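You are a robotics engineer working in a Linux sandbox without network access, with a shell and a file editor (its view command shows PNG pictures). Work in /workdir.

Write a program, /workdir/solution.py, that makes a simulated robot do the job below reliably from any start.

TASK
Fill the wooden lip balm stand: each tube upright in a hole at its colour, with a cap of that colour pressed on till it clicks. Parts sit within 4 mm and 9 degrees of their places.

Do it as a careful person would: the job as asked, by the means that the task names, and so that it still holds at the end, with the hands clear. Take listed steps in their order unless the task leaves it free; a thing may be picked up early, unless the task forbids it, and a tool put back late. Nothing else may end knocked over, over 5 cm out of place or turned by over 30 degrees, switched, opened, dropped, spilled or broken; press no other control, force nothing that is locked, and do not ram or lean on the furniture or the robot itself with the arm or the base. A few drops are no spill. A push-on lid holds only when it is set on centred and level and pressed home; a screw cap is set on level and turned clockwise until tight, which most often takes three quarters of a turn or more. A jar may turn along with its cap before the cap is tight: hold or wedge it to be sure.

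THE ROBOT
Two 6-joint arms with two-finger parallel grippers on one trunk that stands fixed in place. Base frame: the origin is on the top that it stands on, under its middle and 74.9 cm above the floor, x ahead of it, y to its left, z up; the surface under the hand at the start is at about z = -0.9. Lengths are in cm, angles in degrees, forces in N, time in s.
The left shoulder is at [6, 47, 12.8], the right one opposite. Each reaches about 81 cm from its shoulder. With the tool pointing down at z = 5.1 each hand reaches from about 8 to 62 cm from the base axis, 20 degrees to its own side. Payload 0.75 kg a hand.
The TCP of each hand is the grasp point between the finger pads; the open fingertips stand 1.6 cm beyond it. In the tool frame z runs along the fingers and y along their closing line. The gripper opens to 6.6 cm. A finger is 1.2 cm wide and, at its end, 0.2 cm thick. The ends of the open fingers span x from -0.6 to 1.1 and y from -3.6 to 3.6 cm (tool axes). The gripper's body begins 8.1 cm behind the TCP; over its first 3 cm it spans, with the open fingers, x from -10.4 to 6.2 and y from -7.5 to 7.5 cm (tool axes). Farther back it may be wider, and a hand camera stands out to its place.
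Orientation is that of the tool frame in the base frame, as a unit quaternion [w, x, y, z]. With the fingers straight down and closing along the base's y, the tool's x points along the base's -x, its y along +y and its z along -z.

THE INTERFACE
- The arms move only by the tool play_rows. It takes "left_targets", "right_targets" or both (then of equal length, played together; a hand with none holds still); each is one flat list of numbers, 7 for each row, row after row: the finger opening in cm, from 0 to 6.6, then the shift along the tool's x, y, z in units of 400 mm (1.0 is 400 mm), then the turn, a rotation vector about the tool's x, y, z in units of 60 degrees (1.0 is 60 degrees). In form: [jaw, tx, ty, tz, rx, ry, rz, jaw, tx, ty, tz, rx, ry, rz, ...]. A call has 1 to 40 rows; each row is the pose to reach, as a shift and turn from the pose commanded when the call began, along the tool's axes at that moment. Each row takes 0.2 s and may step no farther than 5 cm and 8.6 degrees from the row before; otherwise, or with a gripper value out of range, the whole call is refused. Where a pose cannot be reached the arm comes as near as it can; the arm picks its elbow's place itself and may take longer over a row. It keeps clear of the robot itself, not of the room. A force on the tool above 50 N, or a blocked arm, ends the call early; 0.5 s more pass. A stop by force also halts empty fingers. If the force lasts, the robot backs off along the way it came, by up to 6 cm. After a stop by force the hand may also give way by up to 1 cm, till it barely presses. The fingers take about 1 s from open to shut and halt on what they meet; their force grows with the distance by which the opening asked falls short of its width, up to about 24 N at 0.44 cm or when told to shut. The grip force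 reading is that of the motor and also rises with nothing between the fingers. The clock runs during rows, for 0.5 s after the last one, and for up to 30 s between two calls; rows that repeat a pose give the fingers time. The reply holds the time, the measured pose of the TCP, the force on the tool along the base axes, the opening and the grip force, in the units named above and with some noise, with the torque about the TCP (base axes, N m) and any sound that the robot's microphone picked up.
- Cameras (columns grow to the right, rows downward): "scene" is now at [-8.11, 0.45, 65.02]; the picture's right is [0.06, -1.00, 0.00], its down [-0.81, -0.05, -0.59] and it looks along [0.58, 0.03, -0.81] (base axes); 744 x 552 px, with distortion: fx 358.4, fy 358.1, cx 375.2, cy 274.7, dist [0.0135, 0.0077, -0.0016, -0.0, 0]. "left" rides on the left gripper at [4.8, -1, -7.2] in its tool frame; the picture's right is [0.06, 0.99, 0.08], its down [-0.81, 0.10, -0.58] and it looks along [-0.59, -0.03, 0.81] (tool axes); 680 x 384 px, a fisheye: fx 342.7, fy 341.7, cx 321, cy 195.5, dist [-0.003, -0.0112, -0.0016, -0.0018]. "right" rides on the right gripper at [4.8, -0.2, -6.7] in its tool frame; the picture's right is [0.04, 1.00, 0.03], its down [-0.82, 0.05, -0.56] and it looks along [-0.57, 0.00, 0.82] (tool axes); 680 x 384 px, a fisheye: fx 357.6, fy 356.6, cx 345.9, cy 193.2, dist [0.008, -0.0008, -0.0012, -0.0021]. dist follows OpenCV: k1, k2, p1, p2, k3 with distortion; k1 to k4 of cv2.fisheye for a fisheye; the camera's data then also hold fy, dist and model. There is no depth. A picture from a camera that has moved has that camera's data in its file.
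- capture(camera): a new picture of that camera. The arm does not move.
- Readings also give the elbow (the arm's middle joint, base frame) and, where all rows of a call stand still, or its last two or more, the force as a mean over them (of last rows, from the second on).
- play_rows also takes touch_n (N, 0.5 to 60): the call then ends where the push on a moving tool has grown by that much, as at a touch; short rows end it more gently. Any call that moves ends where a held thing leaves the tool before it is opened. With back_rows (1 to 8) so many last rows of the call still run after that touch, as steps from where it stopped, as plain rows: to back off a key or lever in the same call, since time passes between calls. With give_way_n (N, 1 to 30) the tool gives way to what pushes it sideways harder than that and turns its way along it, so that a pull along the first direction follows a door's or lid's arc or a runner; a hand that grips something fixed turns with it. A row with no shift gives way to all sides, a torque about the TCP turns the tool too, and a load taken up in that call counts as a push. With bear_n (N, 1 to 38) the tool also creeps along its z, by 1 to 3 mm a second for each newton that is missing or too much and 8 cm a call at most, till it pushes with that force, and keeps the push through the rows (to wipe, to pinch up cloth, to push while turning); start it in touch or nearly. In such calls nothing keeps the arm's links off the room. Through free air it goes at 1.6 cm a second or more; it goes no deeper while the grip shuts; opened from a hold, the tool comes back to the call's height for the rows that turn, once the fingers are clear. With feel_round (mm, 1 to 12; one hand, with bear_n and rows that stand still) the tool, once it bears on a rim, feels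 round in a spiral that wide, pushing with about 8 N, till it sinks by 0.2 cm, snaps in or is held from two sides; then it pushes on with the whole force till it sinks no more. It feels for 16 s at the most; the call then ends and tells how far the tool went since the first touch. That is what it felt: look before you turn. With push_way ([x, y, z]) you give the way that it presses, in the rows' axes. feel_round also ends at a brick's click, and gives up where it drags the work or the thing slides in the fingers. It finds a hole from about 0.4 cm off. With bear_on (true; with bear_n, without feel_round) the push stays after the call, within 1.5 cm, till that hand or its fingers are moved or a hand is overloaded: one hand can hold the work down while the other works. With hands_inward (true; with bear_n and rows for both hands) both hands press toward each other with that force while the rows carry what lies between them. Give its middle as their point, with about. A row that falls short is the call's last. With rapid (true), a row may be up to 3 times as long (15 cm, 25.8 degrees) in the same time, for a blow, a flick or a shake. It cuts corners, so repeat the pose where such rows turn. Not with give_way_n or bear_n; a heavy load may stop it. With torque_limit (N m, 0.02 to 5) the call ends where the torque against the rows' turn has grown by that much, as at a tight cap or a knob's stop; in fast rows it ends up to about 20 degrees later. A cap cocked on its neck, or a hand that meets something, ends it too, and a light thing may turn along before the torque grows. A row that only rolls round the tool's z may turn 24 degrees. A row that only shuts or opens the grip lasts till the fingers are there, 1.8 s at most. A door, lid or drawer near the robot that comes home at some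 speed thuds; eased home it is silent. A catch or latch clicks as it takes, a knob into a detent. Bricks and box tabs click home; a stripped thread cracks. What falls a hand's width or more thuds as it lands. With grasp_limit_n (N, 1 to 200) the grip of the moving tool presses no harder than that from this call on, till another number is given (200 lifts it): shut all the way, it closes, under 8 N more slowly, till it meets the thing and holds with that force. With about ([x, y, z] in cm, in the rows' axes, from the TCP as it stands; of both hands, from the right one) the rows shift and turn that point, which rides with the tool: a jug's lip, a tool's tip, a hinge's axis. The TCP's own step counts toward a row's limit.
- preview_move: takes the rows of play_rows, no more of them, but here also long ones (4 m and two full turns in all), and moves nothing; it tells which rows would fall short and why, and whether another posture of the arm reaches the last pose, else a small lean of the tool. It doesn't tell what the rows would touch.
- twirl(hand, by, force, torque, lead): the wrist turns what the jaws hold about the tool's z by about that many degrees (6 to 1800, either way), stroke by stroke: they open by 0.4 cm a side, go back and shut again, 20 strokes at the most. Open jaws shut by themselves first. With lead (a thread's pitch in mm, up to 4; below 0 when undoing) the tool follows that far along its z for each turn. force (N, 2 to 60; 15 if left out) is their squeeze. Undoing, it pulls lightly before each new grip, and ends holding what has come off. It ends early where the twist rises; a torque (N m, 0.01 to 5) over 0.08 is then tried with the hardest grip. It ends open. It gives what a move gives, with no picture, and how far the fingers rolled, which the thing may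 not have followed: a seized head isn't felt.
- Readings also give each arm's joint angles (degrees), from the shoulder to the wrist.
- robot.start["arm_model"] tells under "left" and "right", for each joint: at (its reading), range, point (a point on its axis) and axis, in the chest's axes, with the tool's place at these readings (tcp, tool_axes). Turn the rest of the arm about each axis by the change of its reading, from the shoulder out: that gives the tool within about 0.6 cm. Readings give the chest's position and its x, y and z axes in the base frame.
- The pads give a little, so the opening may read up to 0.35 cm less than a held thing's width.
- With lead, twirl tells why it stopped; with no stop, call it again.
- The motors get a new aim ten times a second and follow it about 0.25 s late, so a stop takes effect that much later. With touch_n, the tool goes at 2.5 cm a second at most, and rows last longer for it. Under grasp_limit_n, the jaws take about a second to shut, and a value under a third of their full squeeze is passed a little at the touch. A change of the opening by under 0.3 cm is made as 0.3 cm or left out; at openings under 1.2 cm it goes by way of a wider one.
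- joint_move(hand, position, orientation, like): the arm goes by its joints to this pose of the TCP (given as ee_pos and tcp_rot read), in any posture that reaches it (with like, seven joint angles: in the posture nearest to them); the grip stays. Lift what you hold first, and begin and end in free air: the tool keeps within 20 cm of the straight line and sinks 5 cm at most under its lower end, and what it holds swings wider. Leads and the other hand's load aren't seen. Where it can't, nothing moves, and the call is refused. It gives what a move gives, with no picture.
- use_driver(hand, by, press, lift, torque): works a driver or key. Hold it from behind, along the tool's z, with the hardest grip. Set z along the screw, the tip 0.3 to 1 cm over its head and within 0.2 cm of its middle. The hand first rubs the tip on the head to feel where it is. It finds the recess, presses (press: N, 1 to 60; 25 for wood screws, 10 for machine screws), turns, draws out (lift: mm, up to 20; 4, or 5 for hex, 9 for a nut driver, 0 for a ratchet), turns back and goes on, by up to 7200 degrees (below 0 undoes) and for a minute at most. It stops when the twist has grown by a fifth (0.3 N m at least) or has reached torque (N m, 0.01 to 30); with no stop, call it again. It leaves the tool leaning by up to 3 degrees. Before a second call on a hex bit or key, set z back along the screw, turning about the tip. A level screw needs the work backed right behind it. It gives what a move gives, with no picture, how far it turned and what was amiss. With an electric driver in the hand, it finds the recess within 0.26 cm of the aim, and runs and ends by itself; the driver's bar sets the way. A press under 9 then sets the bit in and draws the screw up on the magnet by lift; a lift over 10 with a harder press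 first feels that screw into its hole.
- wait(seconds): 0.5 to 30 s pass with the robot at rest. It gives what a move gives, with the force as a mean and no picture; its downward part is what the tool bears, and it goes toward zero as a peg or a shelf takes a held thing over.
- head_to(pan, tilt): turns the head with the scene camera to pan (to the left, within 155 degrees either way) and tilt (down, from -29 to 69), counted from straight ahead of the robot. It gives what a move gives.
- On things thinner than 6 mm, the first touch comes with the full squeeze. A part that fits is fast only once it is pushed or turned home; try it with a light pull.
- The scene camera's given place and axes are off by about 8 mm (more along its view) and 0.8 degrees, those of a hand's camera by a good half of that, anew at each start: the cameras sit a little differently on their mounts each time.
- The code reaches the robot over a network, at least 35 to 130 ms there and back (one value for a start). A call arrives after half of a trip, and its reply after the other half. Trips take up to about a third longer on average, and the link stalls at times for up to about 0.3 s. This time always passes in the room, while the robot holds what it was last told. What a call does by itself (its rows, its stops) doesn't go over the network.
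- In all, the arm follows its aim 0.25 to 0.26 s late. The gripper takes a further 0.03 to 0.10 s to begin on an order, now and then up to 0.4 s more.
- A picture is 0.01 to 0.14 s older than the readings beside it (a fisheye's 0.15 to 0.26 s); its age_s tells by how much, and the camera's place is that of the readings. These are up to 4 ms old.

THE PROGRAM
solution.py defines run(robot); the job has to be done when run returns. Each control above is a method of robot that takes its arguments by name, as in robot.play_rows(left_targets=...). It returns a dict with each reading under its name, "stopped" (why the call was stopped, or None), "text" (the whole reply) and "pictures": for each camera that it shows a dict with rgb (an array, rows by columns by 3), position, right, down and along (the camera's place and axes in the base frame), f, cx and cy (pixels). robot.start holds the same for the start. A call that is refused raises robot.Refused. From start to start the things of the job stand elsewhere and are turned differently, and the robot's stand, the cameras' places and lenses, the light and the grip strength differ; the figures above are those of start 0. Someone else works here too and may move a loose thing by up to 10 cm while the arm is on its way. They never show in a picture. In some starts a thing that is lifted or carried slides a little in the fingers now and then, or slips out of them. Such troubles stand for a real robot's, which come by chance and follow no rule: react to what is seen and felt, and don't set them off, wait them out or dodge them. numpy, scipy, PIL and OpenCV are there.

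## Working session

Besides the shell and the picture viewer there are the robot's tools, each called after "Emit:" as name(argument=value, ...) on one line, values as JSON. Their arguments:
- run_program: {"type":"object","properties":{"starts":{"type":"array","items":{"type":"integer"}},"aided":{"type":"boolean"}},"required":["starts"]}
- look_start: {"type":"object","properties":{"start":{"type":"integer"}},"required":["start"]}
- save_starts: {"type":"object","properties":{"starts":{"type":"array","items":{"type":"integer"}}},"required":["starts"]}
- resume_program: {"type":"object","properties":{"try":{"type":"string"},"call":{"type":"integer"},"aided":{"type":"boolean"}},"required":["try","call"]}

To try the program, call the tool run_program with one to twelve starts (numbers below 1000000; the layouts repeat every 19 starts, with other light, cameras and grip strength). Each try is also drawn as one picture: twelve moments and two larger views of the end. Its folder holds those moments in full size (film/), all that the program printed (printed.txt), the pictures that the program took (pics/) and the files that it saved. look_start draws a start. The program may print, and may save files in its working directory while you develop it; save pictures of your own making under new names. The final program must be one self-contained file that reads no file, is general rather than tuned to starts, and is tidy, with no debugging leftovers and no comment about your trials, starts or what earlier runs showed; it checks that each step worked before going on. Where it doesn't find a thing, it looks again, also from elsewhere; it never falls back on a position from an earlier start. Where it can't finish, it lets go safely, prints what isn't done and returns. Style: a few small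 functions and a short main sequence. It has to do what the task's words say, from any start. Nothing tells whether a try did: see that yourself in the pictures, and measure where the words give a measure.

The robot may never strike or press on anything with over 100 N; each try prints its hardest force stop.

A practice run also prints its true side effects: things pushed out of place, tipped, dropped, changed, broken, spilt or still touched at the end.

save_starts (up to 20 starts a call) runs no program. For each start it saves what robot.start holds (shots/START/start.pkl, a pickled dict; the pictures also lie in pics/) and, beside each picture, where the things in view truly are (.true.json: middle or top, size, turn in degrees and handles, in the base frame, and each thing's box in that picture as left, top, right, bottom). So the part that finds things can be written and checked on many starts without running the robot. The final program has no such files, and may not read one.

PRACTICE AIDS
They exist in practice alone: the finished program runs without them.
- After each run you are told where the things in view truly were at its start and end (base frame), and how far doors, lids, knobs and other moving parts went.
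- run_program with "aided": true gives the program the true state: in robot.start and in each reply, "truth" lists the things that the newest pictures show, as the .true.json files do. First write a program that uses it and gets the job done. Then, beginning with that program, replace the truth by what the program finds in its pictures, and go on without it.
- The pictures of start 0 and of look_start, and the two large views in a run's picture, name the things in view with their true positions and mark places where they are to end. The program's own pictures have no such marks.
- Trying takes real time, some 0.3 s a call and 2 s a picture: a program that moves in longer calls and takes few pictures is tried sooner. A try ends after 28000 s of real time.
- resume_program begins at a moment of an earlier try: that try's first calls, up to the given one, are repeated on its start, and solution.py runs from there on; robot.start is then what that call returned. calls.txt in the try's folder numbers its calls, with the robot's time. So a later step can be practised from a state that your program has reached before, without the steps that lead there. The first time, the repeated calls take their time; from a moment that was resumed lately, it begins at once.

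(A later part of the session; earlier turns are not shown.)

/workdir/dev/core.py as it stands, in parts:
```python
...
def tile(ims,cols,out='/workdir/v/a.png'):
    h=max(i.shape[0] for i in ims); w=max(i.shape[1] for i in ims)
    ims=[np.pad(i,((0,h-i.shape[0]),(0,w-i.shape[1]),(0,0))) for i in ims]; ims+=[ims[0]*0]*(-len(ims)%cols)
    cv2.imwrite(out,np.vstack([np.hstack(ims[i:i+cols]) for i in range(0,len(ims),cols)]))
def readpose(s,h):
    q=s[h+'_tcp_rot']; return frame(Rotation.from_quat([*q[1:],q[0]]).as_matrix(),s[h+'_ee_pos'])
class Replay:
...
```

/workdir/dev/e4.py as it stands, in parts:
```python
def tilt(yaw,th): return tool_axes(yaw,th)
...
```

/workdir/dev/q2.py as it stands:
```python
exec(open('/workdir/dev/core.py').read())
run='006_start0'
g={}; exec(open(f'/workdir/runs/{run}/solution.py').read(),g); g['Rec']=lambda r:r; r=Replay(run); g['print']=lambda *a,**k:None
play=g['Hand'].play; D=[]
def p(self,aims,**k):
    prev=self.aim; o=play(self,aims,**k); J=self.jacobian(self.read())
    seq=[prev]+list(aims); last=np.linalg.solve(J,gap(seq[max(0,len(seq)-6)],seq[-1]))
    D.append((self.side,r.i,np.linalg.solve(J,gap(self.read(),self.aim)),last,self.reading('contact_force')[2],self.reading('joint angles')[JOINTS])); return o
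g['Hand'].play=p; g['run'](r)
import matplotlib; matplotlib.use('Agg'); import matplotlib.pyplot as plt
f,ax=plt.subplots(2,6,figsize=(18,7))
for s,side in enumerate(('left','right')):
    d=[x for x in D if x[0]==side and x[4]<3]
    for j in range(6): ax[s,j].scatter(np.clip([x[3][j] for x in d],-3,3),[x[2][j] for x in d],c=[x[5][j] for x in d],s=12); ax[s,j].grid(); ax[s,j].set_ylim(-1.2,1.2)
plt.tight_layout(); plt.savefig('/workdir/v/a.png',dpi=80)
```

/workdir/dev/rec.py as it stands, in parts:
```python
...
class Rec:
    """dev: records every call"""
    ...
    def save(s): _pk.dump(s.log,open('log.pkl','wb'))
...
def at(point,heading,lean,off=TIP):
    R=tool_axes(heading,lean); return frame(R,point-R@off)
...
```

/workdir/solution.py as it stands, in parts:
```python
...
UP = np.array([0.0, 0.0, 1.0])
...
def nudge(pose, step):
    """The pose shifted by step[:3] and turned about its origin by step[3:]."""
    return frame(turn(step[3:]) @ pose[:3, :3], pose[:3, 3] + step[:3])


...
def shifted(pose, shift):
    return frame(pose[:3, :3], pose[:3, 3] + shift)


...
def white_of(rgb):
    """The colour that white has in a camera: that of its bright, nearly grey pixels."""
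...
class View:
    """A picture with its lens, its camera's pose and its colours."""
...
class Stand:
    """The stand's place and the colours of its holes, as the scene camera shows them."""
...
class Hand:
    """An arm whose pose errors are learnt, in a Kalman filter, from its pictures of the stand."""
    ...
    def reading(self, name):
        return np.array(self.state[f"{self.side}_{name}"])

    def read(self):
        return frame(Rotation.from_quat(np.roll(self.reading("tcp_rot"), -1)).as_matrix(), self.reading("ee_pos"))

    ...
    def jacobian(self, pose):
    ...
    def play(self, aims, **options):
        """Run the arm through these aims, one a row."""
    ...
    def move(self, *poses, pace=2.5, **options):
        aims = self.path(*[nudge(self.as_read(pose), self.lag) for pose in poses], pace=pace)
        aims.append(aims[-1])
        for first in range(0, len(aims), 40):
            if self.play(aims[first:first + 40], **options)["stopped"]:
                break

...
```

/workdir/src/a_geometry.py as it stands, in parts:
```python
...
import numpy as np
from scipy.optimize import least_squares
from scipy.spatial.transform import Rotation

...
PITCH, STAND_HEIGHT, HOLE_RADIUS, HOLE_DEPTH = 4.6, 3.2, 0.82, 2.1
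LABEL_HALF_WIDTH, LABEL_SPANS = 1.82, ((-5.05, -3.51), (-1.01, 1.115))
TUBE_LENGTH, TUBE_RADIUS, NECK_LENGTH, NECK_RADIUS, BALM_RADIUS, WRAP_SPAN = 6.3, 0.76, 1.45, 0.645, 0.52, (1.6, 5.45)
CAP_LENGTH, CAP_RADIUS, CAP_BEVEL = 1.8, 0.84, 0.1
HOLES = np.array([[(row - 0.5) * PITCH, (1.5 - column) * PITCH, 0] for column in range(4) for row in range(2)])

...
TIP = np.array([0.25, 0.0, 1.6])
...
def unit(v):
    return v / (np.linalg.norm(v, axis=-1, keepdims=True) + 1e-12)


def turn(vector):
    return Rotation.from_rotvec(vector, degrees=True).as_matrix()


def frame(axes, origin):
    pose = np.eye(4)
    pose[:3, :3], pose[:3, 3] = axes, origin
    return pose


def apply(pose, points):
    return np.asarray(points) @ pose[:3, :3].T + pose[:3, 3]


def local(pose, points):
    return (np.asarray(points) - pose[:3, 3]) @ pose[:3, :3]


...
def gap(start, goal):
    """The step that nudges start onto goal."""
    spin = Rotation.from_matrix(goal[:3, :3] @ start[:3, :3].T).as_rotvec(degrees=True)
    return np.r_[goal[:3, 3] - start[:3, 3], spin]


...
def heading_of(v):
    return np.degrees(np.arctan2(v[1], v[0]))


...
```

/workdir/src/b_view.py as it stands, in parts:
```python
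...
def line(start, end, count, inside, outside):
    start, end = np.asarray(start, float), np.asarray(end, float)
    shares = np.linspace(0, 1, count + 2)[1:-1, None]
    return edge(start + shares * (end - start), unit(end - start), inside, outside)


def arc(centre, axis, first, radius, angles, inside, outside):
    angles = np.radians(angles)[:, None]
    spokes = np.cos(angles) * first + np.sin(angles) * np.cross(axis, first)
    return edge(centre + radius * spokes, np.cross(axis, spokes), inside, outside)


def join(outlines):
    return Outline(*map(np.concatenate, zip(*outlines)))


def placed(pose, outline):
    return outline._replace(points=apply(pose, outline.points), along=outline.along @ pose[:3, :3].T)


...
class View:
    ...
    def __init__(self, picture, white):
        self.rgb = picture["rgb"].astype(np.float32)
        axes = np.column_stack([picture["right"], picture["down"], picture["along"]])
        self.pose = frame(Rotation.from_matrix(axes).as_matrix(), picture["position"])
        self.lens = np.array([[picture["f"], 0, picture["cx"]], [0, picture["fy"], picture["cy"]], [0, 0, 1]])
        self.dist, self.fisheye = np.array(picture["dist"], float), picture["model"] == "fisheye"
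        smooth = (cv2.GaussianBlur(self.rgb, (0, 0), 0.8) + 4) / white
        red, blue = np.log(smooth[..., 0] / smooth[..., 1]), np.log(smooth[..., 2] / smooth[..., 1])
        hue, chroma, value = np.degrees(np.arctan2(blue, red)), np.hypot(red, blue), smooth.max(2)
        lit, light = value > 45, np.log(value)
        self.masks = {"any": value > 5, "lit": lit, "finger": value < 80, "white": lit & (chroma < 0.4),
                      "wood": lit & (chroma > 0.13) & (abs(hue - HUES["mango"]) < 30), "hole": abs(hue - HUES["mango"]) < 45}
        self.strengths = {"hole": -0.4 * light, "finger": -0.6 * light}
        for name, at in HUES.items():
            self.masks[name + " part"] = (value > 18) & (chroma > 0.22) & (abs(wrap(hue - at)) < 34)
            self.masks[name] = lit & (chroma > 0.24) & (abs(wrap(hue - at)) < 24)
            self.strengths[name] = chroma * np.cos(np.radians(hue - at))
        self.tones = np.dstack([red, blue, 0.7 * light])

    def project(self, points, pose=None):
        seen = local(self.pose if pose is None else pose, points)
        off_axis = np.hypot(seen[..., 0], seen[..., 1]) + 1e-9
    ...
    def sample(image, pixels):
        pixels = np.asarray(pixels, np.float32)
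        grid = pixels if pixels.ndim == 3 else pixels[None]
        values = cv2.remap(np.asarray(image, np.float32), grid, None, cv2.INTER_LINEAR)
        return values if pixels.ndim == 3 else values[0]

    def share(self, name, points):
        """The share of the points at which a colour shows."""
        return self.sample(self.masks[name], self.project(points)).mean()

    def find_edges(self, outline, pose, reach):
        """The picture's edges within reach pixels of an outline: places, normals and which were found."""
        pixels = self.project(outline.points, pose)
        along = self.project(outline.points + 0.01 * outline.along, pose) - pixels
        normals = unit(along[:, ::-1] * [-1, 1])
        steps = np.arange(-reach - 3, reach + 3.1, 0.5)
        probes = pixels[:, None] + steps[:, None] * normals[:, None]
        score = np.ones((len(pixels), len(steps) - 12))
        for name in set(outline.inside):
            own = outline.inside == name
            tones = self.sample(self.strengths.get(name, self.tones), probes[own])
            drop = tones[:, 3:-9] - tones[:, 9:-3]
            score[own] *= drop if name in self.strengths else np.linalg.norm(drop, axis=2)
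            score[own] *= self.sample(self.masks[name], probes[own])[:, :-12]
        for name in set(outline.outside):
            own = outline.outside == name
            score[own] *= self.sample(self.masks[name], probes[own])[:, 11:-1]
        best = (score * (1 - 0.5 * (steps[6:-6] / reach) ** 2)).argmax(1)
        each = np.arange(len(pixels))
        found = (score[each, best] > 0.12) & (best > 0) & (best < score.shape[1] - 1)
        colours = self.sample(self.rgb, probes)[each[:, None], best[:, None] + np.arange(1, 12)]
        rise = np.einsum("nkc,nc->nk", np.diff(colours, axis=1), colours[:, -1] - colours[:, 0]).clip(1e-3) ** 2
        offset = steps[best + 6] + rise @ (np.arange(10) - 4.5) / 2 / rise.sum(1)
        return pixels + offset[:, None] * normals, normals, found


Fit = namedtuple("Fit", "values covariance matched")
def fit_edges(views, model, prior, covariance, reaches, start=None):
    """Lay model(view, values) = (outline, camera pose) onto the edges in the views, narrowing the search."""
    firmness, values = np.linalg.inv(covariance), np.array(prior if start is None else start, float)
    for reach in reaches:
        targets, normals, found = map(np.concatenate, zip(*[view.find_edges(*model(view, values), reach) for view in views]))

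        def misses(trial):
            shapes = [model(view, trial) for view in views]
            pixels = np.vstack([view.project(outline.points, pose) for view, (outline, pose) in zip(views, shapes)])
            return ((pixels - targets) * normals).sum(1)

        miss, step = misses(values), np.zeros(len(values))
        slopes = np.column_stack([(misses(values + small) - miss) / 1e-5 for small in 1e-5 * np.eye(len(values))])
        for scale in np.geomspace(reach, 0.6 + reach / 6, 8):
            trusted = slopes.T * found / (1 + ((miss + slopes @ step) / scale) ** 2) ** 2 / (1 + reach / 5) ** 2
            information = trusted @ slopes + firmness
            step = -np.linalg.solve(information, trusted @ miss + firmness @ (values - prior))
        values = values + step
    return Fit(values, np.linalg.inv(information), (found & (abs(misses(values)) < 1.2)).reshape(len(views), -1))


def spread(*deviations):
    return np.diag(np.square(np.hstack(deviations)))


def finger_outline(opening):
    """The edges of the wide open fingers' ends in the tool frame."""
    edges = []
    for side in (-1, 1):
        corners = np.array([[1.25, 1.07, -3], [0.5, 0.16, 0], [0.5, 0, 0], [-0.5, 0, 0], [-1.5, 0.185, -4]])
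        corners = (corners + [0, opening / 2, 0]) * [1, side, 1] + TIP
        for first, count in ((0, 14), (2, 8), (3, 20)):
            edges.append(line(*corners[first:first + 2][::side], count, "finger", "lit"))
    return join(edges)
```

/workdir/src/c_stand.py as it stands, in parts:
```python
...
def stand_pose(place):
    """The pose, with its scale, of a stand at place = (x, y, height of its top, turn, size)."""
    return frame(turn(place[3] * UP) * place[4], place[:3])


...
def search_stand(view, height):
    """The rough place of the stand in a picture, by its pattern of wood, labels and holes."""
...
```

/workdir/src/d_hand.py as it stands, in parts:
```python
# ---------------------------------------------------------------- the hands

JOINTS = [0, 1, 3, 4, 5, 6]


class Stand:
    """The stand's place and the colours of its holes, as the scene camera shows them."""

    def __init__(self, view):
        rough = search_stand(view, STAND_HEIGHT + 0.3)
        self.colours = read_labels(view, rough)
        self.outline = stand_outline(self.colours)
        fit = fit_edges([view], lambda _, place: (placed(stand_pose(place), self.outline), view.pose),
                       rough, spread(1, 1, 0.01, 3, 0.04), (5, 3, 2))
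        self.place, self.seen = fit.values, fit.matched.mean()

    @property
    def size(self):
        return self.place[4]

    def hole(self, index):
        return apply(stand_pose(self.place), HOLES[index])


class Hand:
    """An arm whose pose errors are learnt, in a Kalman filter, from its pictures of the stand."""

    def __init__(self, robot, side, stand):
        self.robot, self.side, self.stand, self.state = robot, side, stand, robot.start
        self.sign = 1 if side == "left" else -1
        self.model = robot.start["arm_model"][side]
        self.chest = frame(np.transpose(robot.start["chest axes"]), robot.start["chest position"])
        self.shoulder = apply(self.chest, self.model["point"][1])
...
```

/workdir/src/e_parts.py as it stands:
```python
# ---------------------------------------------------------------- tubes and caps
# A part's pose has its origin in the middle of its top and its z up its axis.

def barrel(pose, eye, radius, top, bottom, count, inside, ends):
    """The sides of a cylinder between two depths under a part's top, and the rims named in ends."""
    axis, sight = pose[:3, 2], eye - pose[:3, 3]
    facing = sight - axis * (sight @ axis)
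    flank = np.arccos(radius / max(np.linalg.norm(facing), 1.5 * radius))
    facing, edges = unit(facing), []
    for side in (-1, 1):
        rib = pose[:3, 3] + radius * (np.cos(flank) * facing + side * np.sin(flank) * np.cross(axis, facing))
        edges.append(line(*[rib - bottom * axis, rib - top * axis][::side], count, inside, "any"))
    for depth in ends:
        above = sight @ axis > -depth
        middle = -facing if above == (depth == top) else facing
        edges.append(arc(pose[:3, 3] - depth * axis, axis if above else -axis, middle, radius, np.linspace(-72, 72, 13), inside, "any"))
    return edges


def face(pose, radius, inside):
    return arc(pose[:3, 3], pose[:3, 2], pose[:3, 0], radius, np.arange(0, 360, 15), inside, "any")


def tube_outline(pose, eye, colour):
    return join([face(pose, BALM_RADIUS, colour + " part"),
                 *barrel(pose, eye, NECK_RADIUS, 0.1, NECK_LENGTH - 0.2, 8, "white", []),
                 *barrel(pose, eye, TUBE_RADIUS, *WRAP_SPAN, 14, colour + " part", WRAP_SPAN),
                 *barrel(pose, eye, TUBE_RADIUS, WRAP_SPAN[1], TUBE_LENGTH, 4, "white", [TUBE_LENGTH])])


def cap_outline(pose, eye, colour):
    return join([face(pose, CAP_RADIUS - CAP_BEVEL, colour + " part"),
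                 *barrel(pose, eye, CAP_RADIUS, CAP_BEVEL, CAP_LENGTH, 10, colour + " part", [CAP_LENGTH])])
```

View /workdir/v/a.png

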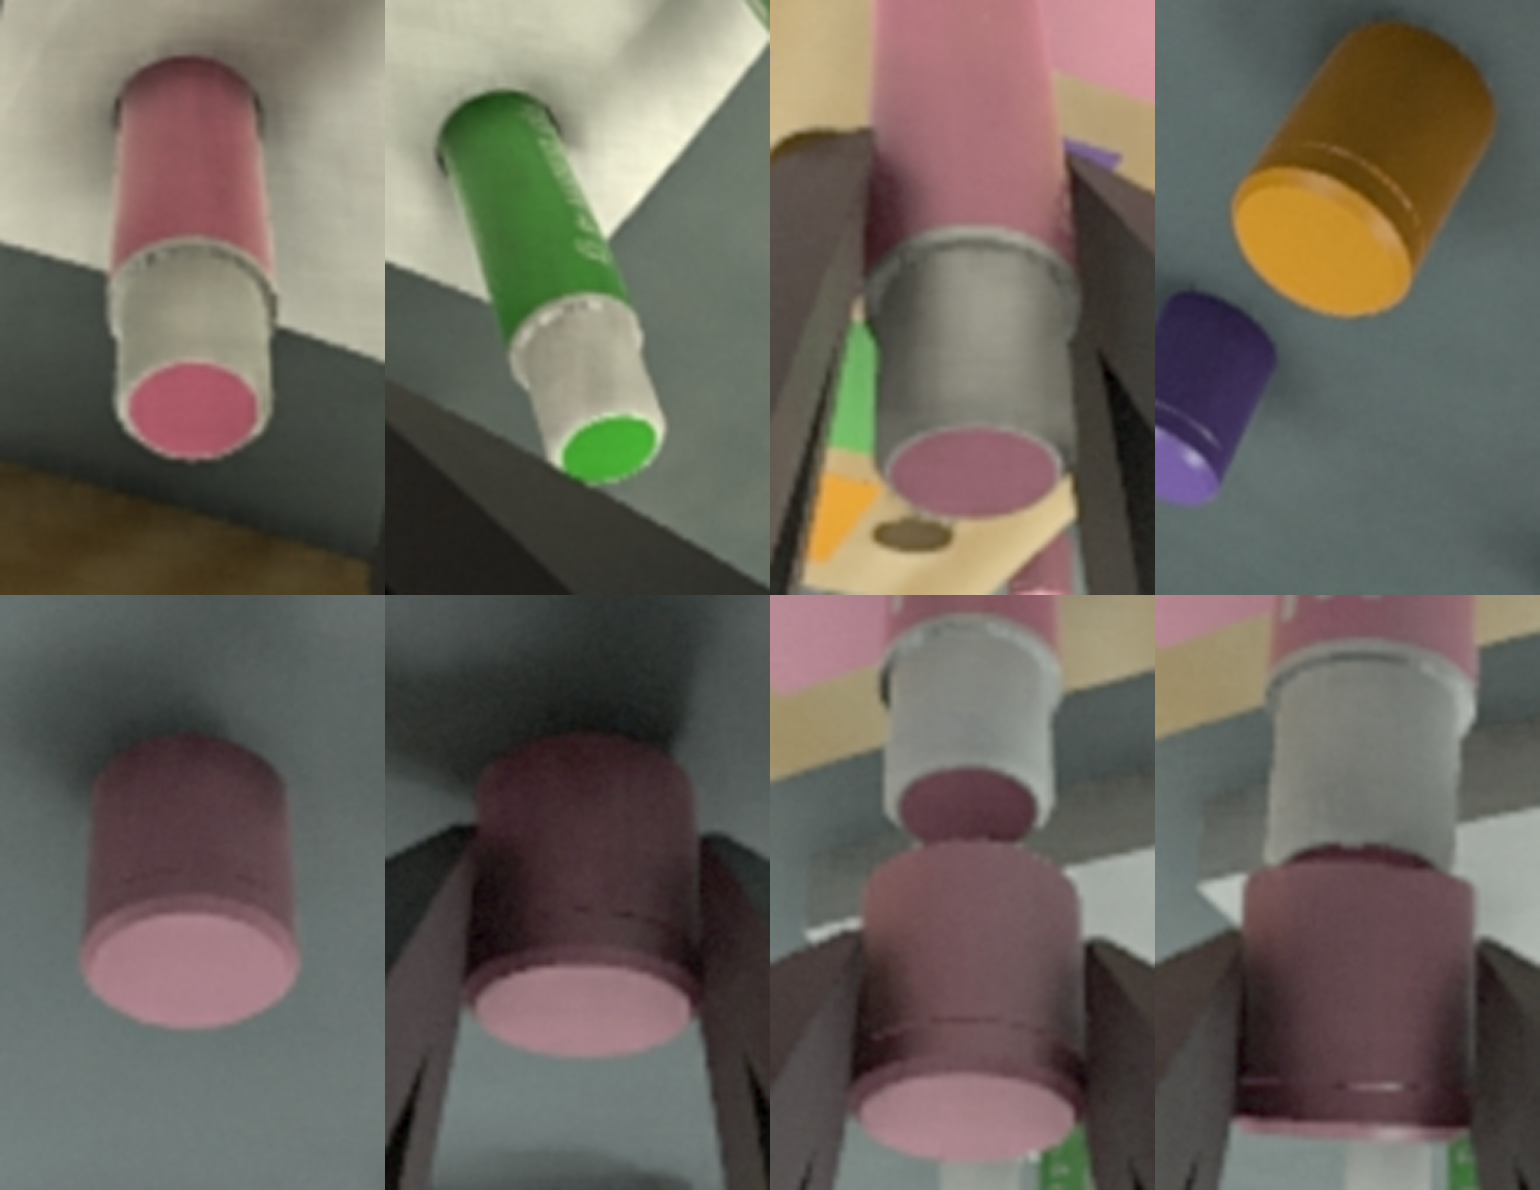

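```bash
cd /workdir && cat >> dev/core.py <<'E'
def plot(x,y,xl=None,yl=None,title='',w=250,h=250,line=False):
    x,y=np.array(x,float),np.array(y,float); xl=xl or (x.min()-1e-6,x.max()+1e-6); yl=yl or (y.min()-1e-6,y.max()+1e-6)
    im=np.full((h,w,3),255,np.uint8); P=lambda a,b:(int(5+(a-xl[0])/(xl[1]-xl[0])*(w-10)),int(h-5-(b-yl[0])/(yl[1]-yl[0])*(h-10)))
    cv2.line(im,P(xl[0],0),P(xl[1],0),(180,)*3); cv2.line(im,P(0,yl[0]),P(0,yl[1]),(180,)*3); cv2.rectangle(im,(0,0),(w-1,h-1),(0,0,0))
    for i,(a,b) in enumerate(zip(x,y)):
        cv2.circle(im,P(a,b),2,(200,0,0),-1)
        if line and i: cv2.line(im,P(x[i-1],y[i-1]),P(a,b),(200,100,100))
    cv2.putText(im,f'{title} x{xl[0]:.1f}..{xl[1]:.1f} y{yl[0]:.2f}..{yl[1]:.2f}',(3,12),0,.38,(0,0,200)); return im
E
sed -i '/^import matplotlib/,$d' dev/q2.py; cat >> dev/q2.py <<'E'
ims=[]
for s,side in enumerate(('left','right')):
    d=[x for x in D if x[0]==side and x[4]<3]
    for j in range(6): ims.append(plot(np.clip([x[3][j] for x in d],-3,3),[x[2][j] for x in d],(-3,3),(-1,1),f'{side[0]}{j}'))
tile(ims,6)
E
python3 dev/q2.py
```

```text
(no output)
```

View /workdir/v/a.png

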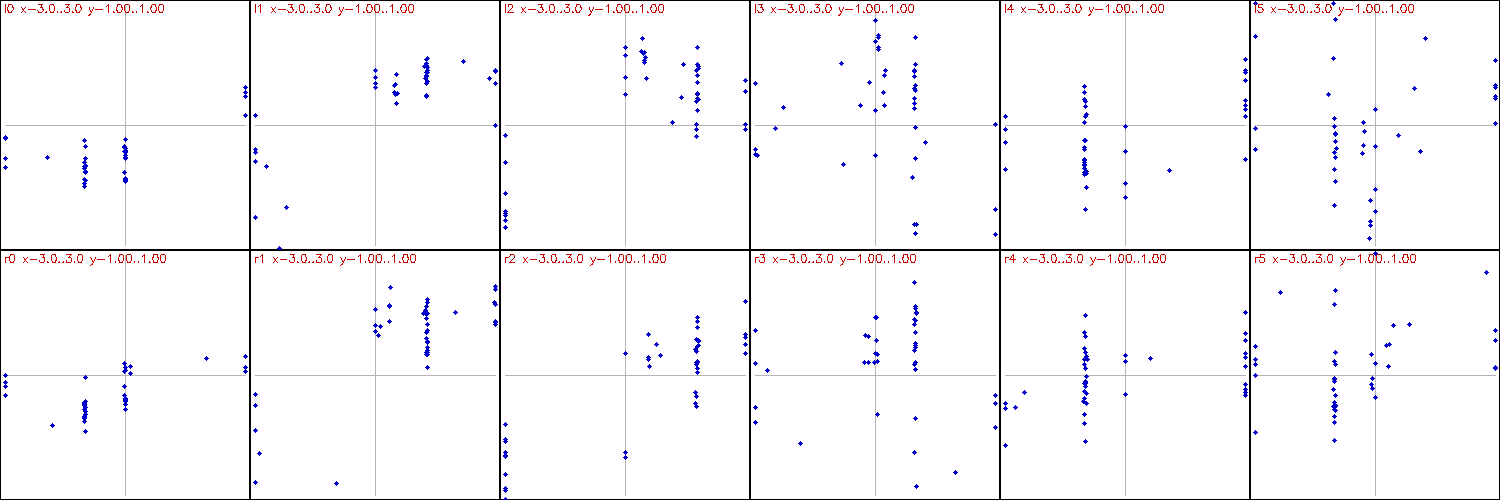

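```bash
cd /workdir && cat > dev/e6.py <<'E'
def run(robot):
    robot=Rec(robot)
    try:
        p=robot.start['pictures']['scene']; st=Stand(View(p,white_of(p['rgb'])))
        L,R=Hand(robot,'left',st),Hand(robot,'right',st)
        L.move(at(np.array([25,28,20]),0,0))
        g=at(np.array([33,0,10]),65,25); R.move(g); D=[]
        def rec(t): D.append((t,R.aim.copy(),R.read(),R.reading('joint angles'),R.reading('contact_force')))
        J=R.jacobian(g); ways=np.sign(np.linalg.solve(J,np.r_[UP,0,0,0])+1e-3); back=J@(ways*[1,1.3,1.8,1,1,1])
        for name,prof in dict(mid=(1,1,.6,.3,.1,0,0),slow=(1,1,.8,.6,.5,.4,.3,.2,.1,0,0),abrupt=(1,1,.66,.33,0,0,0)).items():
            for k in range(7): R.play([nudge(g,s*back) for s in prof]); rec(name)
        for k in range(3): R.play([g]*5); rec('rest')
        for ax,sg in ((2,-1),(0,1),(1,1)):
            R.play([nudge(g,s*back) for s in (1,1,.6,.3,.1,0,0)]); rec('ramp%d'%ax)
            for k in list(range(1,21))+list(range(19,-11,-1)): R.play([shifted(g,np.eye(3)[ax]*sg*.05*k)]); rec('ramp%d'%ax)
        _pk.dump(D,open('D.pkl','wb'))
    finally: robot.save()
E
cat src/*.py dev/rec.py dev/e6.py > solution.py
```

```text
(no output)
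```

Emit:
run_program(starts=[0], aided=true)

```text
start 0: the program ran to its end; ended at 184 s after 179 calls; force stops 0; side effects: none; picture: runs/007_start0/film.png
truly, at the start (base frame, cm): rose balm tube middle [28.1, 17.1, 3.5], turned 14.0 degrees; rose balm tube middle [32.7, 27.3, 3.5], turned 150.0 degrees; violet balm tube middle [27.5, 21.8, 3.5], turned 28.0 degrees; violet balm tube middle [26.9, 26.6, 3.5], turned 140.0 degrees; lime balm tube middle [33.8, 17.8, 3.5], turned 111.0 degrees; lime balm tube middle [33.2, 22.5, 3.5], turned -63.0 degrees; mango balm tube middle [26.3, 31.4, 3.5], turned -19.0 degrees; mango balm tube middle [32.1, 32.1, 3.5], turned 175.0 degrees; balm cap middle [42.5, -11.2, 0.9], turned 94.0 degrees; balm cap middle [27.8, -20.5, 0.9], turned -136.0 degrees; balm cap middle [39.8, -24.9, 0.9], turned 77.0 degrees; balm cap middle [39.2, -18.3, 0.9], turned -162.0 degrees; balm cap middle [37.9, -33.8, 0.9], turned 51.0 degrees; balm cap middle [41.0, -29.2, 0.9], turned 141.0 degrees; balm cap middle [34.4, -25.7, 0.9], turned -36.0 degrees; balm cap middle [26.0, -11.7, 0.9], turned -66.0 degrees
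truly, at the end (base frame, cm): rose balm tube middle [28.1, 17.1, 3.5], turned 14.0 degrees; rose balm tube middle [32.7, 27.3, 3.5], turned 150.0 degrees; violet balm tube middle [27.5, 21.8, 3.5], turned 28.0 degrees; violet balm tube middle [26.9, 26.6, 3.5], turned 140.0 degrees; lime balm tube middle [33.8, 17.8, 3.5], turned 111.0 degrees; lime balm tube middle [33.2, 22.5, 3.5], turned -63.0 degrees; mango balm tube middle [26.3, 31.4, 3.5], turned -19.0 degrees; mango balm tube middle [32.1, 32.1, 3.5], turned 175.0 degrees; balm cap middle [42.5, -11.2, 0.9], turned 94.0 degrees; balm cap middle [27.8, -20.5, 0.9], turned -136.0 degrees; balm cap middle [39.8, -24.9, 0.9], turned 77.0 degrees; balm cap middle [39.2, -18.3, 0.9], turned -162.0 degrees; balm cap middle [37.9, -33.8, 0.9], turned 51.0 degrees; balm cap middle [41.0, -29.2, 0.9], turned 141.0 degrees; balm cap middle [34.4, -25.7, 0.9], turned -36.0 degrees; balm cap middle [26.0, -11.7, 0.9], turned -66.0 degrees
```

```bash
cd /workdir; cat > dev/q3.py <<'E'
exec(open('/workdir/dev/core.py').read())
D=pickle.load(open('/workdir/runs/007_start0/D.pkl','rb'))
for t,a,r,q,F in D[:24]: print(t,gap(r,a),q[JOINTS],F)
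ims=[]; g=D[0][1]
for ax in (2,0,1):
    d=[x for x in D if x[0]=='ramp%d'%ax]; X=[gap(g,x[1])[ax] for x in d]
    for k in range(3): ims.append(plot(X,[gap(g,x[2])[k] for x in d],title=f'ax{ax} p{k}',line=True,w=200,h=200))
    for k in JOINTS[:5]: ims.append(plot(X,[x[3][k]-d[0][3][k] for x in d],title=f'q{k}',line=True,w=200,h=200))
tile(ims,8)
E
python3 dev/q3.py
```

```text
mid [ 0.13 -0.25 -0.57 -0.45  0.21 -0.23] [59.4 21.5 84.6  3.3 48.6 -7.4] [ 0.  -0.1  0.5]
mid [ 0.21 -0.25 -0.44 -0.24  0.51 -0.21] [59.6 21.5 84.9  2.8 48.4 -7.1] [0.7 0.8 1.1]
mid [ 0.2  -0.17 -0.2  -0.38  0.26 -0.11] [59.5 21.5 85.4  3.  47.9 -7.1] [ 0.6  0.8 -0.1]
mid [ 0.15 -0.2  -0.42 -0.42  0.07  0.01] [59.5 21.5 84.9  3.2 48.3 -7.1] [ 0.3  1.4 -0.1]
mid [ 0.19 -0.17 -0.38 -0.32  0.16 -0.13] [59.5 21.5 85.   3.2 48.3 -7.3] [ 0.3 -0.1  0.6]
mid [ 0.17 -0.23 -0.46 -0.22  0.52 -0.31] [59.6 21.5 84.9  2.8 48.3 -7.2] [ 0.2  0.2 -0.1]
mid [-0.   -0.17 -0.47 -0.34  0.41 -0.08] [59.3 21.5 84.9  3.  48.3 -7.4] [0.4 0.1 0.5]
slow [ 0.25 -0.23 -0.44 -0.16  0.43 -0.32] [59.7 21.5 84.9  2.8 48.4 -7.2] [0.9 1.4 0.8]
slow [ 0.24 -0.21 -0.32 -0.19  0.68 -0.27] [59.7 21.5 85.1  2.6 48.1 -7. ] [ 0.7  1.8 -0.4]
slow [ 0.21 -0.3  -0.5  -0.38  0.55 -0.32] [59.6 21.5 84.8  2.8 48.3 -7.2] [1.4 1.6 1.8]
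slow [ 0.09 -0.17 -0.41 -0.3   0.6  -0.2 ] [59.5 21.5 85.   2.9 48.1 -7.3] [0.2 0.8 0.8]
slow [ 0.15 -0.18 -0.39 -0.16  0.43 -0.32] [59.5 21.5 85.   2.9 48.3 -7.4] [0.  0.6 1.3]
slow [ 0.2  -0.23 -0.38 -0.26  0.37 -0.34] [59.6 21.5 85.   2.9 48.2 -7.3] [0.5 1.2 0.8]
slow [ 0.16 -0.24 -0.51 -0.28  0.61 -0.3 ] [59.6 21.4 85.   2.7 48.2 -7.2] [ 0.3 -0.2  1.4]
abrupt [ 0.09 -0.22 -0.55 -0.59  0.42 -0.26] [59.4 21.4 84.9  3.1 48.2 -7.5] [-0.8  1.4  1.3]
abrupt [ 0.16 -0.2  -0.46 -0.43  0.39 -0.26] [59.5 21.4 85.1  3.2 48.1 -7.5] [0.1 0.8 2. ]
abrupt [ 0.2  -0.24 -0.59 -0.26  0.44  0.09] [59.6 21.4 84.8  2.7 48.6 -6.8] [-0.5  0.6  0.3]
abrupt [ 0.08 -0.26 -0.7  -0.39  0.65  0.06] [59.6 21.4 84.6  2.6 48.5 -6.8] [-0.3  0.9  1.3]
abrupt [ 0.12 -0.2  -0.53 -0.41  0.4  -0.35] [59.4 21.4 84.9  3.1 48.3 -7.5] [-0.4  0.   0.3]
abrupt [ 0.21 -0.02 -0.36  0.03  0.12 -0.3 ] [59.4 21.4 85.1  3.2 48.6 -7.6] [-1.2 -1.7  0.2]
abrupt [ 0.24 -0.18 -0.39 -0.38  0.26 -0.11] [59.5 21.4 85.1  3.1 48.2 -7.1] [-0.8 -0.7  0.1]
rest [ 0.24 -0.18 -0.38 -0.38  0.26 -0.11] [59.5 21.4 85.1  3.1 48.2 -7.1] [-1.8 -0.4  0.3]
rest [ 0.24 -0.18 -0.38 -0.38  0.26 -0.11] [59.5 21.4 85.1  3.1 48.2 -7.1] [ 0.1 -0.9  0.6]
rest [ 0.24 -0.18 -0.38 -0.38  0.26 -0.11] [59.5 21.4 85.1  3.1 48.2 -7.1] [-0.4 -0.3 -0.1]
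```

View /workdir/v/a.png

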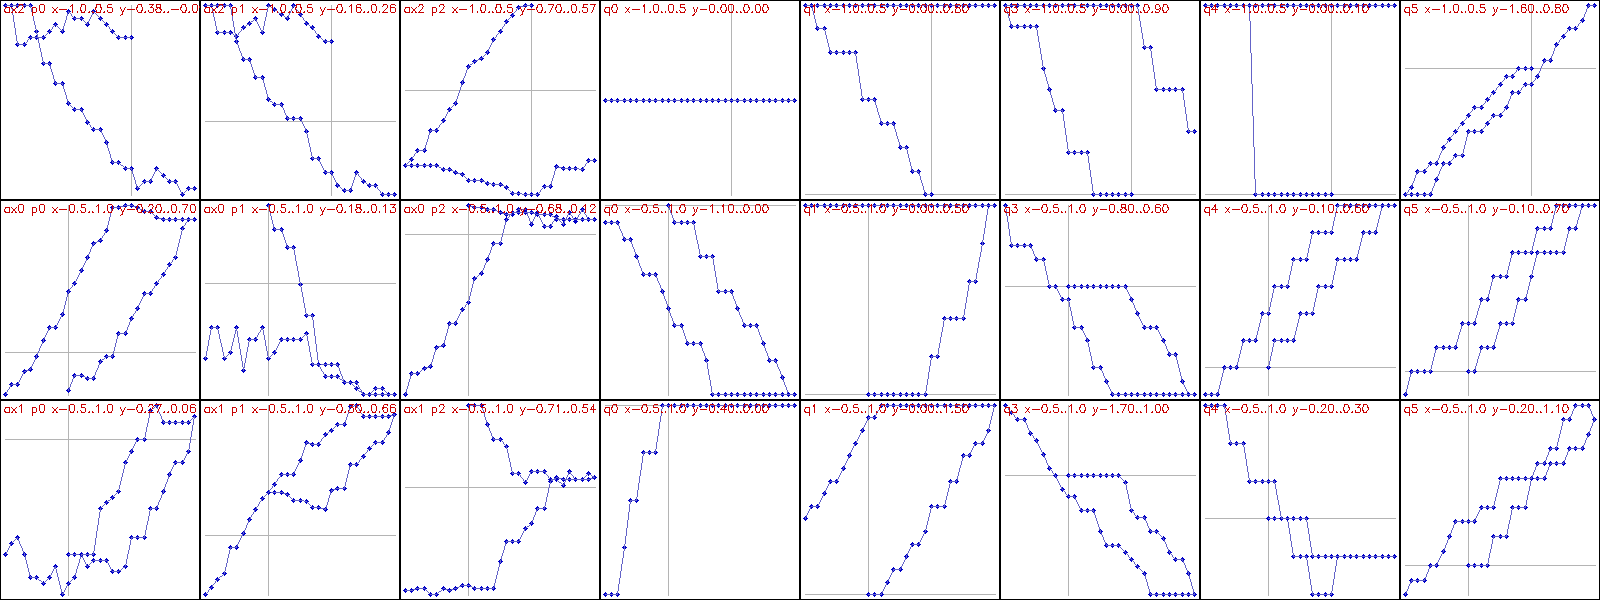

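```bash
cd /workdir && cp -r src dev/src_v1
python3 - <<'E'
import re
s=open('src/a_geometry.py').read()
s=s.replace('''TUBE_LENGTH, TUBE_RADIUS, NECK_LENGTH, NECK_RADIUS, BALM_RADIUS, WRAP_SPAN = 6.3, 0.76, 1.45, 0.645, 0.52, (1.6, 5.45)
CAP_LENGTH, CAP_RADIUS, CAP_BEVEL = 1.8, 0.84, 0.1
''','''LENGTH, RADIUS = {"tube": 6.3, "cap": 1.8}, {"tube": 0.77, "cap": 0.825}
NECK_LENGTH, NECK_RADIUS, BALM_RADIUS, WRAP_SPAN, CAP_BEVEL = 1.45, 0.67, 0.535, (1.6, 5.5), 0.06
''').replace('from scipy.optimize import least_squares\n','')
s=s.replace('''def frame(axes''','''def norm(v):
    return np.linalg.norm(v, axis=-1)


def frame(axes''')
open('src/a_geometry.py','w').write(s)
s=open('src/b_view.py').read()
s=s.replace('''        self.tones = np.dstack([red, blue, 0.7 * light])
''','''        self.tones = np.dstack([red, blue, 0.7 * light])
        self.masks = {name: mask.astype(np.float32) for name, mask in self.masks.items()}
        self.hidden = np.zeros(value.shape, np.float32)
''')
s=s.replace('''    def share(self, name, points):
        """The share of the points at which a colour shows."""
        return self.sample(self.masks[name], self.project(points)).mean()
''','''    def cover(self, corners):
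        """The pixels that a convex body covers."""
        hull = cv2.convexHull(self.project(corners).round().astype(np.int32))
        return cv2.fillConvexPoly(np.zeros_like(self.hidden), hull, 1)
''')
s=s.replace('''        return pixels + offset[:, None] * normals, normals, found
''','''        places = pixels + offset[:, None] * normals
        return places, normals, found & (self.sample(self.hidden, places + normals) == 0)
''')
s=s.replace('''    return Fit(values, np.linalg.inv(information), (found & (abs(misses(values)) < 1.2)).reshape(len(views), -1))''','''    return Fit(values, np.linalg.inv(information), (found & (abs(misses(values)) < 1.2)).reshape(len(views), -1))''')
i=s.index('def finger_outline'); fo=s[i:]; s=s[:i]
open('src/b_view.py','w').write(s)
d=open('src/d_hand.py').read()
st=d[d.index('class Stand'):d.index('class Hand')]
open('src/c_stand.py','a').write(st)
open('src/d_hand.py','w').write('''# ---------------------------------------------------------------- the hands

# How far each joint trails its command (degrees), and how stiffly it is held (N m / rad).
PLAY = np.array([0.25, 0.55, 0.45, 0.06, 0.08, 0])
STIFFNESS = np.array([120, 255, 220, 150, 150, 100])
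WIDE, AJAR = 6.6, 3.2


'''+fo+'''def finger_corners(opening, side):
    """The corners of a finger in the tool frame: four at its tip and four near its root."""
    return TIP + np.array([[x * half, side * (opening / 2 + y), -back] for back, half, ys in
                           ((0, 0.5, (0, 0.16)), (6, 2.0, (0.28, 2.2))) for x in (-1, 1) for y in ys])


class Arm:
    """An arm's geometry. Its angles are those of waist, shoulder, elbow and the wrist's roll, bend and spin."""

    def __init__(self, start, side):
        model, chest = start["arm_model"][side], frame(np.transpose(start["chest axes"]), start["chest position"])
        joints = apply(chest, [model["point"][1], model["point"][3], model["point"][5], model["tcp"]])
        self.shoulder, (self.upper, self.fore, self.tool) = joints[0], norm(np.diff(joints, axis=0))

    @staticmethod
    def axes(waist, shoulder=0, elbow=0, roll=0, bend=0, spin=0):
        arm, wrist = Rotation.from_euler("ZYZ", [[waist, shoulder + elbow, 0], [roll, bend, spin]], degrees=True).as_matrix()
        return arm @ wrist

    def angles(self, pose):
        span = apply(pose, -self.tool * UP) - self.shoulder
        links, reach = np.array([self.upper, self.fore]), norm(span)
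        corners = np.degrees(np.arccos(np.clip((links ** 2 + reach ** 2 - links[::-1] ** 2) / (2 * links * reach), -1, 0.999)))
        arm = [heading_of(span), np.degrees(np.arccos(span[2] / reach)) - corners[0], corners.sum()]
        return np.r_[arm, Rotation.from_matrix(self.axes(*arm).T @ pose[:3, :3]).as_euler("ZYZ", degrees=True)]

    def slopes(self, pose):
        """The tool's step for a degree of each joint."""
        angles = self.angles(pose)
        upper, fore = self.axes(*angles[:2]), self.axes(*angles[:4])
        elbow, wrist = self.shoulder + self.upper * upper[:, 2], apply(pose, -self.tool * UP)
        hinges = np.array([UP, upper[:, 1], upper[:, 1], fore[:, 2], fore[:, 1], pose[:3, 2]])
        levers = pose[:3, 3] - [self.shoulder, self.shoulder, elbow, wrist, wrist, wrist]
        return np.hstack([np.radians(np.cross(hinges, levers)), hinges]).T

    def strain(self, pose):
        """How awkward a pose is: 0 at ease, over 1 out of reach."""
        low, high = np.array([[-150, -45, 34, -135, 15, -165], [150, 75, 148, 135, 120, 165]])
        return (((2 * self.angles(pose) - low - high) / (high - low)) ** 8).sum()

    def path(self, start, goal, pace):
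        """Poses along a straight line, turning the way that the joints can follow."""
        first, last, step = self.angles(start), self.angles(goal), gap(start, goal)
        count = int(max(norm(step[:3]) / pace, norm(step[3:]) / 6)) + 1
        while True:
            poses = [frame(self.axes(*first + share * (last - first)), start[:3, 3] + share * step[:3])
                     for share in np.linspace(0, 1, count + 1)]
            if max(norm(gap(a, b)[3:]) for a, b in zip(poses, poses[1:])) < 6.2:
                return poses[1:]
            count += 1 + count // 8


class Mishap(Exception):
    """A step did not work."""


class Hand:
    """A gripper whose pose errors are learnt, in a Kalman filter, from its pictures of the stand."""

    def __init__(self, robot, side, stand):
        self.robot, self.side, self.stand, self.state = robot, side, stand, robot.start
        self.arm, self.sign = Arm(robot.start, side), 1 if side == "left" else -1
        self.aim, self.slack, self.jaw = self.read(), np.zeros(6), WIDE
        self.white = white_of(robot.start["pictures"][side]["rgb"])
        self.mount = self.told_mount = np.linalg.inv(self.read()) @ View(robot.start["pictures"][side], self.white).pose
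        # Errors of the base pose, the joint zeros and the camera's turn, and the size of the kit.
        self.errors = np.r_[np.zeros(15), stand.size]
        self.doubt = spread(1.5, 1.5, 1.5, 0.4, 0.4, 1, 1.5, 1, 1, 4, 3, 3, 0.4, 0.4, 0.4, 0.03)
        self.unexplained = np.zeros(6)

    def reading(self, name):
        return np.array(self.state[f"{self.side}_{name}"])

    def read(self):
        return frame(Rotation.from_quat(np.roll(self.reading("tcp_rot"), -1)).as_matrix(), self.reading("ee_pos"))

    def effects(self, pose):
        """How each error moves the tool at this pose."""
        return np.hstack([np.eye(6), self.arm.slopes(pose), np.vstack([np.zeros((3, 3)), pose[:3, :3]]), np.zeros((6, 1))])

    def error(self, pose):
        return self.effects(pose) @ self.errors + self.unexplained

    def pose(self):
        return nudge(self.read(), self.error(self.read()))

    def as_read(self, pose):
        return nudge(pose, -self.error(nudge(pose, -self.error(pose))))

    def fingers(self):
        return [apply(self.pose(), finger_corners(self.reading("opening"), side)) for side in (-1, 1)]

    def capture(self):
        return View(self.robot.capture(camera=self.side)["pictures"][self.side], self.white)

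    def find_mount(self):
        """Find where the camera sits on the gripper, by its picture of the open fingers."""
        outline = finger_outline(WIDE)
        fit = fit_edges([self.capture()], lambda _, step: (outline, nudge(self.told_mount, step)),
                        np.zeros(6), spread(0.4, 0.3, 0.5, 0.35, 0.35, 0.35), (40, 25, 12, 6, 3, 3))
        self.mount = nudge(self.told_mount, fit.values)
        return fit.matched.mean() > 0.6

    def look(self, search=False):
        """A picture with the camera's true pose; what it shows of the stand refines the errors."""
        view, stand = self.capture(), self.stand
        read = view.pose @ np.linalg.inv(self.told_mount)
        effects = np.vstack([self.effects(read), np.eye(16)[15]])
        start = expected = effects @ self.errors
        doubt = effects @ self.doubt @ effects.T + spread(0.08, 0.08, 0.08, 0.2, 0.2, 0.2, 1e-4)
        if search:
            view.pose = nudge(read, expected[:6]) @ self.mount
            seen = np.r_[search_stand(view, stand.place[2])[:4], stand.size]
            tool = stand_pose(stand.place) @ np.linalg.inv(stand_pose(seen)) @ nudge(read, expected[:6])
            start = np.r_[gap(read, tool), expected[6]]

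        def model(_, values):
            return placed(stand_pose(np.r_[stand.place[:4], values[6]]), stand.outline), nudge(read, values[:6]) @ self.mount

        fit = fit_edges([view], model, expected, doubt, (20, 12, 7, 4, 3) if search else (10, 6, 3, 2), start)
        view.stand_edges, self.unexplained = fit.matched.sum(), np.zeros(6)
        if view.stand_edges >= 40:
            gain = self.doubt @ effects.T @ np.linalg.inv(doubt)
            self.errors = self.errors + gain @ (fit.values - expected)
            self.doubt = self.doubt - gain @ (doubt - fit.covariance) @ gain.T
            self.doubt[:6, :6] += spread(0.03, 0.03, 0.03, 0.04, 0.04, 0.04)
            stand.place[4], self.unexplained = self.errors[15], (fit.values - effects @ self.errors)[:6]
        view.pose = nudge(read, self.error(read)) @ self.mount
        return view

    def play(self, aims):
        """Run the readings through these aims, one a row, taking up the joints' play on the way."""
        origin, rows = nudge(self.aim, self.arm.slopes(self.aim) @ self.slack), []
        for aim in aims:
            self.slack = np.clip(self.slack + 6 * (self.arm.angles(aim) - self.arm.angles(self.aim)), -PLAY, PLAY)
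            shift, spin = gap(origin, nudge(aim, self.arm.slopes(aim) @ self.slack)).reshape(2, 3) @ origin[:3, :3]
            self.aim, rows = aim, rows + [self.jaw, *(shift / 40).tolist(), *(spin / 60).tolist()]
        self.state = self.robot.play_rows(**{f"{self.side}_targets": rows})
        if self.state["stopped"]:
            self.aim = self.read()
            raise Mishap(self.state["stopped"])

    def move(self, *poses, pace=3.0):
        """Go through free air along straight lines."""
        aims = [self.aim]
        for pose in poses:
            aims += self.arm.path(aims[-1], self.as_read(pose), pace)
        aims += [nudge(aims[-1], share * gap(aims[-1], aims[-2])) for share in (0, 0)]
        for first in range(1, len(aims), 40):
            self.play(aims[first:first + 40])
        self.aim = self.read()

    def lower(self, pose, point=TIP, step=0.6, within=0.05):
        """Ease a point of the tool down to its place in a pose; false if something is in the way.

        The wrist does the steering, as it has far less play than the other joints.
        """
        goal, last = apply(self.as_read(pose), point), 0
        while last < 4:
            miss, along = goal - apply(self.read(), point), self.aim[:3, 2]
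            if miss[2] > -0.08 and norm(miss[:2]) < within:
                break
            if self.read()[2, 3] - self.aim[2, 3] > 0.4:
                return False
            sideways = 0.8 * np.clip(miss[:2], -0.3, 0.3)
            swing = np.r_[sideways, -sideways @ along[:2] / along[2]] / (self.arm.tool + point[2])
            sink = np.clip(miss[2] - self.arm.tool * swing[2], -step, 0)
            self.play([nudge(self.aim, np.r_[self.arm.tool * swing + sink * UP, np.degrees(np.cross(along, swing))])])
            last += miss[2] > -0.08
        return True

    def push(self, start, force):
        """Lead the aim beyond a pose in touch so that the soft joints press straight down with this force."""
        slopes = self.arm.slopes(start)
        torques = -force * np.degrees(slopes[2]) / 100
        aims = self.arm.path(self.aim, nudge(start, slopes @ np.degrees(torques / STIFFNESS)), 0.5)
        self.play(aims + aims[-1:])

    def grip(self, opening):
        self.jaw = opening
        self.play([self.aim] * 3)
        return self.reading("opening")


''')
open('src/e_parts.py','w').write('''# ---------------------------------------------------------------- tubes and caps

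# A part's pose has its origin in the middle of its top and its z up its axis.
# Its kind is "tube" or "cap", or one of their seats: a "hole" or the "neck" of a tube that stands in one.
Part = namedtuple("Part", "kind colour pose size")


def flanks(eye, radius, top, bottom, count, inside):
    """The two sides of an upright cylinder between two depths."""
    half_angle, edges = np.degrees(np.arccos(radius / max(norm(eye[:2]), 1.5 * radius))), []
    for side in (-1, 1):
        rib = turn((heading_of(eye) + side * half_angle) * UP)[:, 0] * radius
        edges.append(line(*[rib - bottom * UP, rib - top * UP][::side], count, inside, "any"))
    return join(edges)


def rim(eye, radius, depth, inside, upper, near=True):
    """The near or far half of an upright cylinder's upper or lower rim."""
    middle = unit(eye * [1, 1, 0]) * (1 if near else -1)
    return arc(-depth * UP, -UP if upper == near and upper or not (upper or near) else UP, middle, radius,
               np.linspace(-70, 70, 13), inside, "any")


def part_outline(part, eye):
    pose = frame(part.pose[:3, :3] * part.size, part.pose[:3, 3])
    eye, colour = local(part.pose, eye) / part.size, part.colour + " part"
    if part.kind == "hole":
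        return placed(pose, arc(0, UP, [1, 0, 0], HOLE_RADIUS, np.arange(0, 360, 12), "hole", "wood"))
    if part.kind == "cap":
        radius, length, above = RADIUS["cap"], LENGTH["cap"], eye[2] > 0
        return placed(pose, join([rim(eye, radius - CAP_BEVEL, 0, colour, upper=True, near=not above),
                                  flanks(eye, radius, CAP_BEVEL, length, 12, colour),
                                  rim(eye, radius, length, colour, upper=False, near=eye[2] > -length)]))
    radius, (top, bottom) = RADIUS["tube"], WRAP_SPAN
    edges = [arc(0, UP, [1, 0, 0], BALM_RADIUS, np.arange(0, 360, 18), colour, "any"),
             flanks(eye, NECK_RADIUS, 0.15, NECK_LENGTH - 0.2, 9, "white"),
             rim(eye, radius, top, colour, upper=True), flanks(eye, radius, top, 4, 10, colour)]
    if part.kind == "tube":
        edges += [flanks(eye, radius, 4, bottom, 6, colour), rim(eye, radius, bottom, colour, upper=False),
                  flanks(eye, radius, bottom, LENGTH["tube"], 4, "white"), rim(eye, radius, LENGTH["tube"], "white", upper=False)]
    return placed(pose, join(edges))


def fit_parts(views, parts, doubts, reaches):
    """The parts as the views show them, and the share of each one's outline that each view confirms.

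    The doubts are those of each part's place and tilt. Every camera but the first may shift a little.
    """
    count = len(parts)

    def moved(values):
        return [part._replace(pose=nudge(part.pose, step)) for part, step in zip(parts, values[:6 * count].reshape(-1, 6))]

    def model(view, values):
        camera = shifted(view.pose, np.r_[0, 0, 0, values[6 * count:]].reshape(-1, 3)[views.index(view)])
        return join([part_outline(part, camera[:3, 3]) for part in moved(values)]), camera

    covariance = spread(*[np.repeat(doubt, 3) for doubt in doubts], np.full(3 * len(views) - 3, 0.05))
    fit = fit_edges(views, model, np.zeros(len(covariance)), covariance, reaches)
    ends = np.cumsum([len(part_outline(part, views[0].pose[:3, 3]).points) for part in parts])
    return moved(fit.values), [matched.mean(1) for matched in np.split(fit.matched, ends[:-1], axis=1)]


''')
E
sed -i 's/-UP if upper == near and upper or not (upper or near) else UP/-UP if upper == near else UP/' src/e_parts.py
cat > dev/t5.py <<'E'
exec(open('/workdir/dev/core.py').read())
r=Replay('006_start0'); A=Arm(r.start,'right'); print(A.upper,A.fore,A.tool)
for i in (84,99,121):
    s=r.log[i][2]; P=readpose(s,'right'); print(A.angles(P),s['right_joint angles'],A.strain(P))
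J=A.slopes(P); print(np.array([A.angles(nudge(P,J[:,k]*.1))-A.angles(P) for k in range(6)])*10)
t=time.time(); p=A.path(readpose(r.log[84][2],'right'),readpose(r.log[99][2],'right'),3); print(len(p),time.time()-t)
E
python3 dev/t5.py
```

```text
30.587921327720192 29.99771230267935 19.97465894651961
[ 43.11  11.07 129.34  45.5   18.48 -70.14] [43.1, -0.1, 0.0, 140.5, 45.3, 18.5, -69.9] 0.6208360596686882
[64.97 40.71 64.8   2.67 44.84 -7.82] [64.9, 29.5, 0.0, 75.9, 2.7, 44.9, -7.9] 0.0055658513650676195
[ 34.72  27.1  103.62  26.55  31.74 -57.46] [34.8, 15.9, 0.0, 114.8, 26.4, 31.6, -57.3] 0.04657005394349606
[[ 1.  0. -0. -0.  0.  0.]
 [ 0.  1. -0. -0.  0.  0.]
 [ 0.  0.  1.  0. -0. -0.]
 [ 0.  0.  0.  1. -0. -0.]
 [ 0.  0. -0.  0.  1. -0.]
 [ 0.  0.  0.  0. -0.  1.]]
10 0.001214742660522461
```

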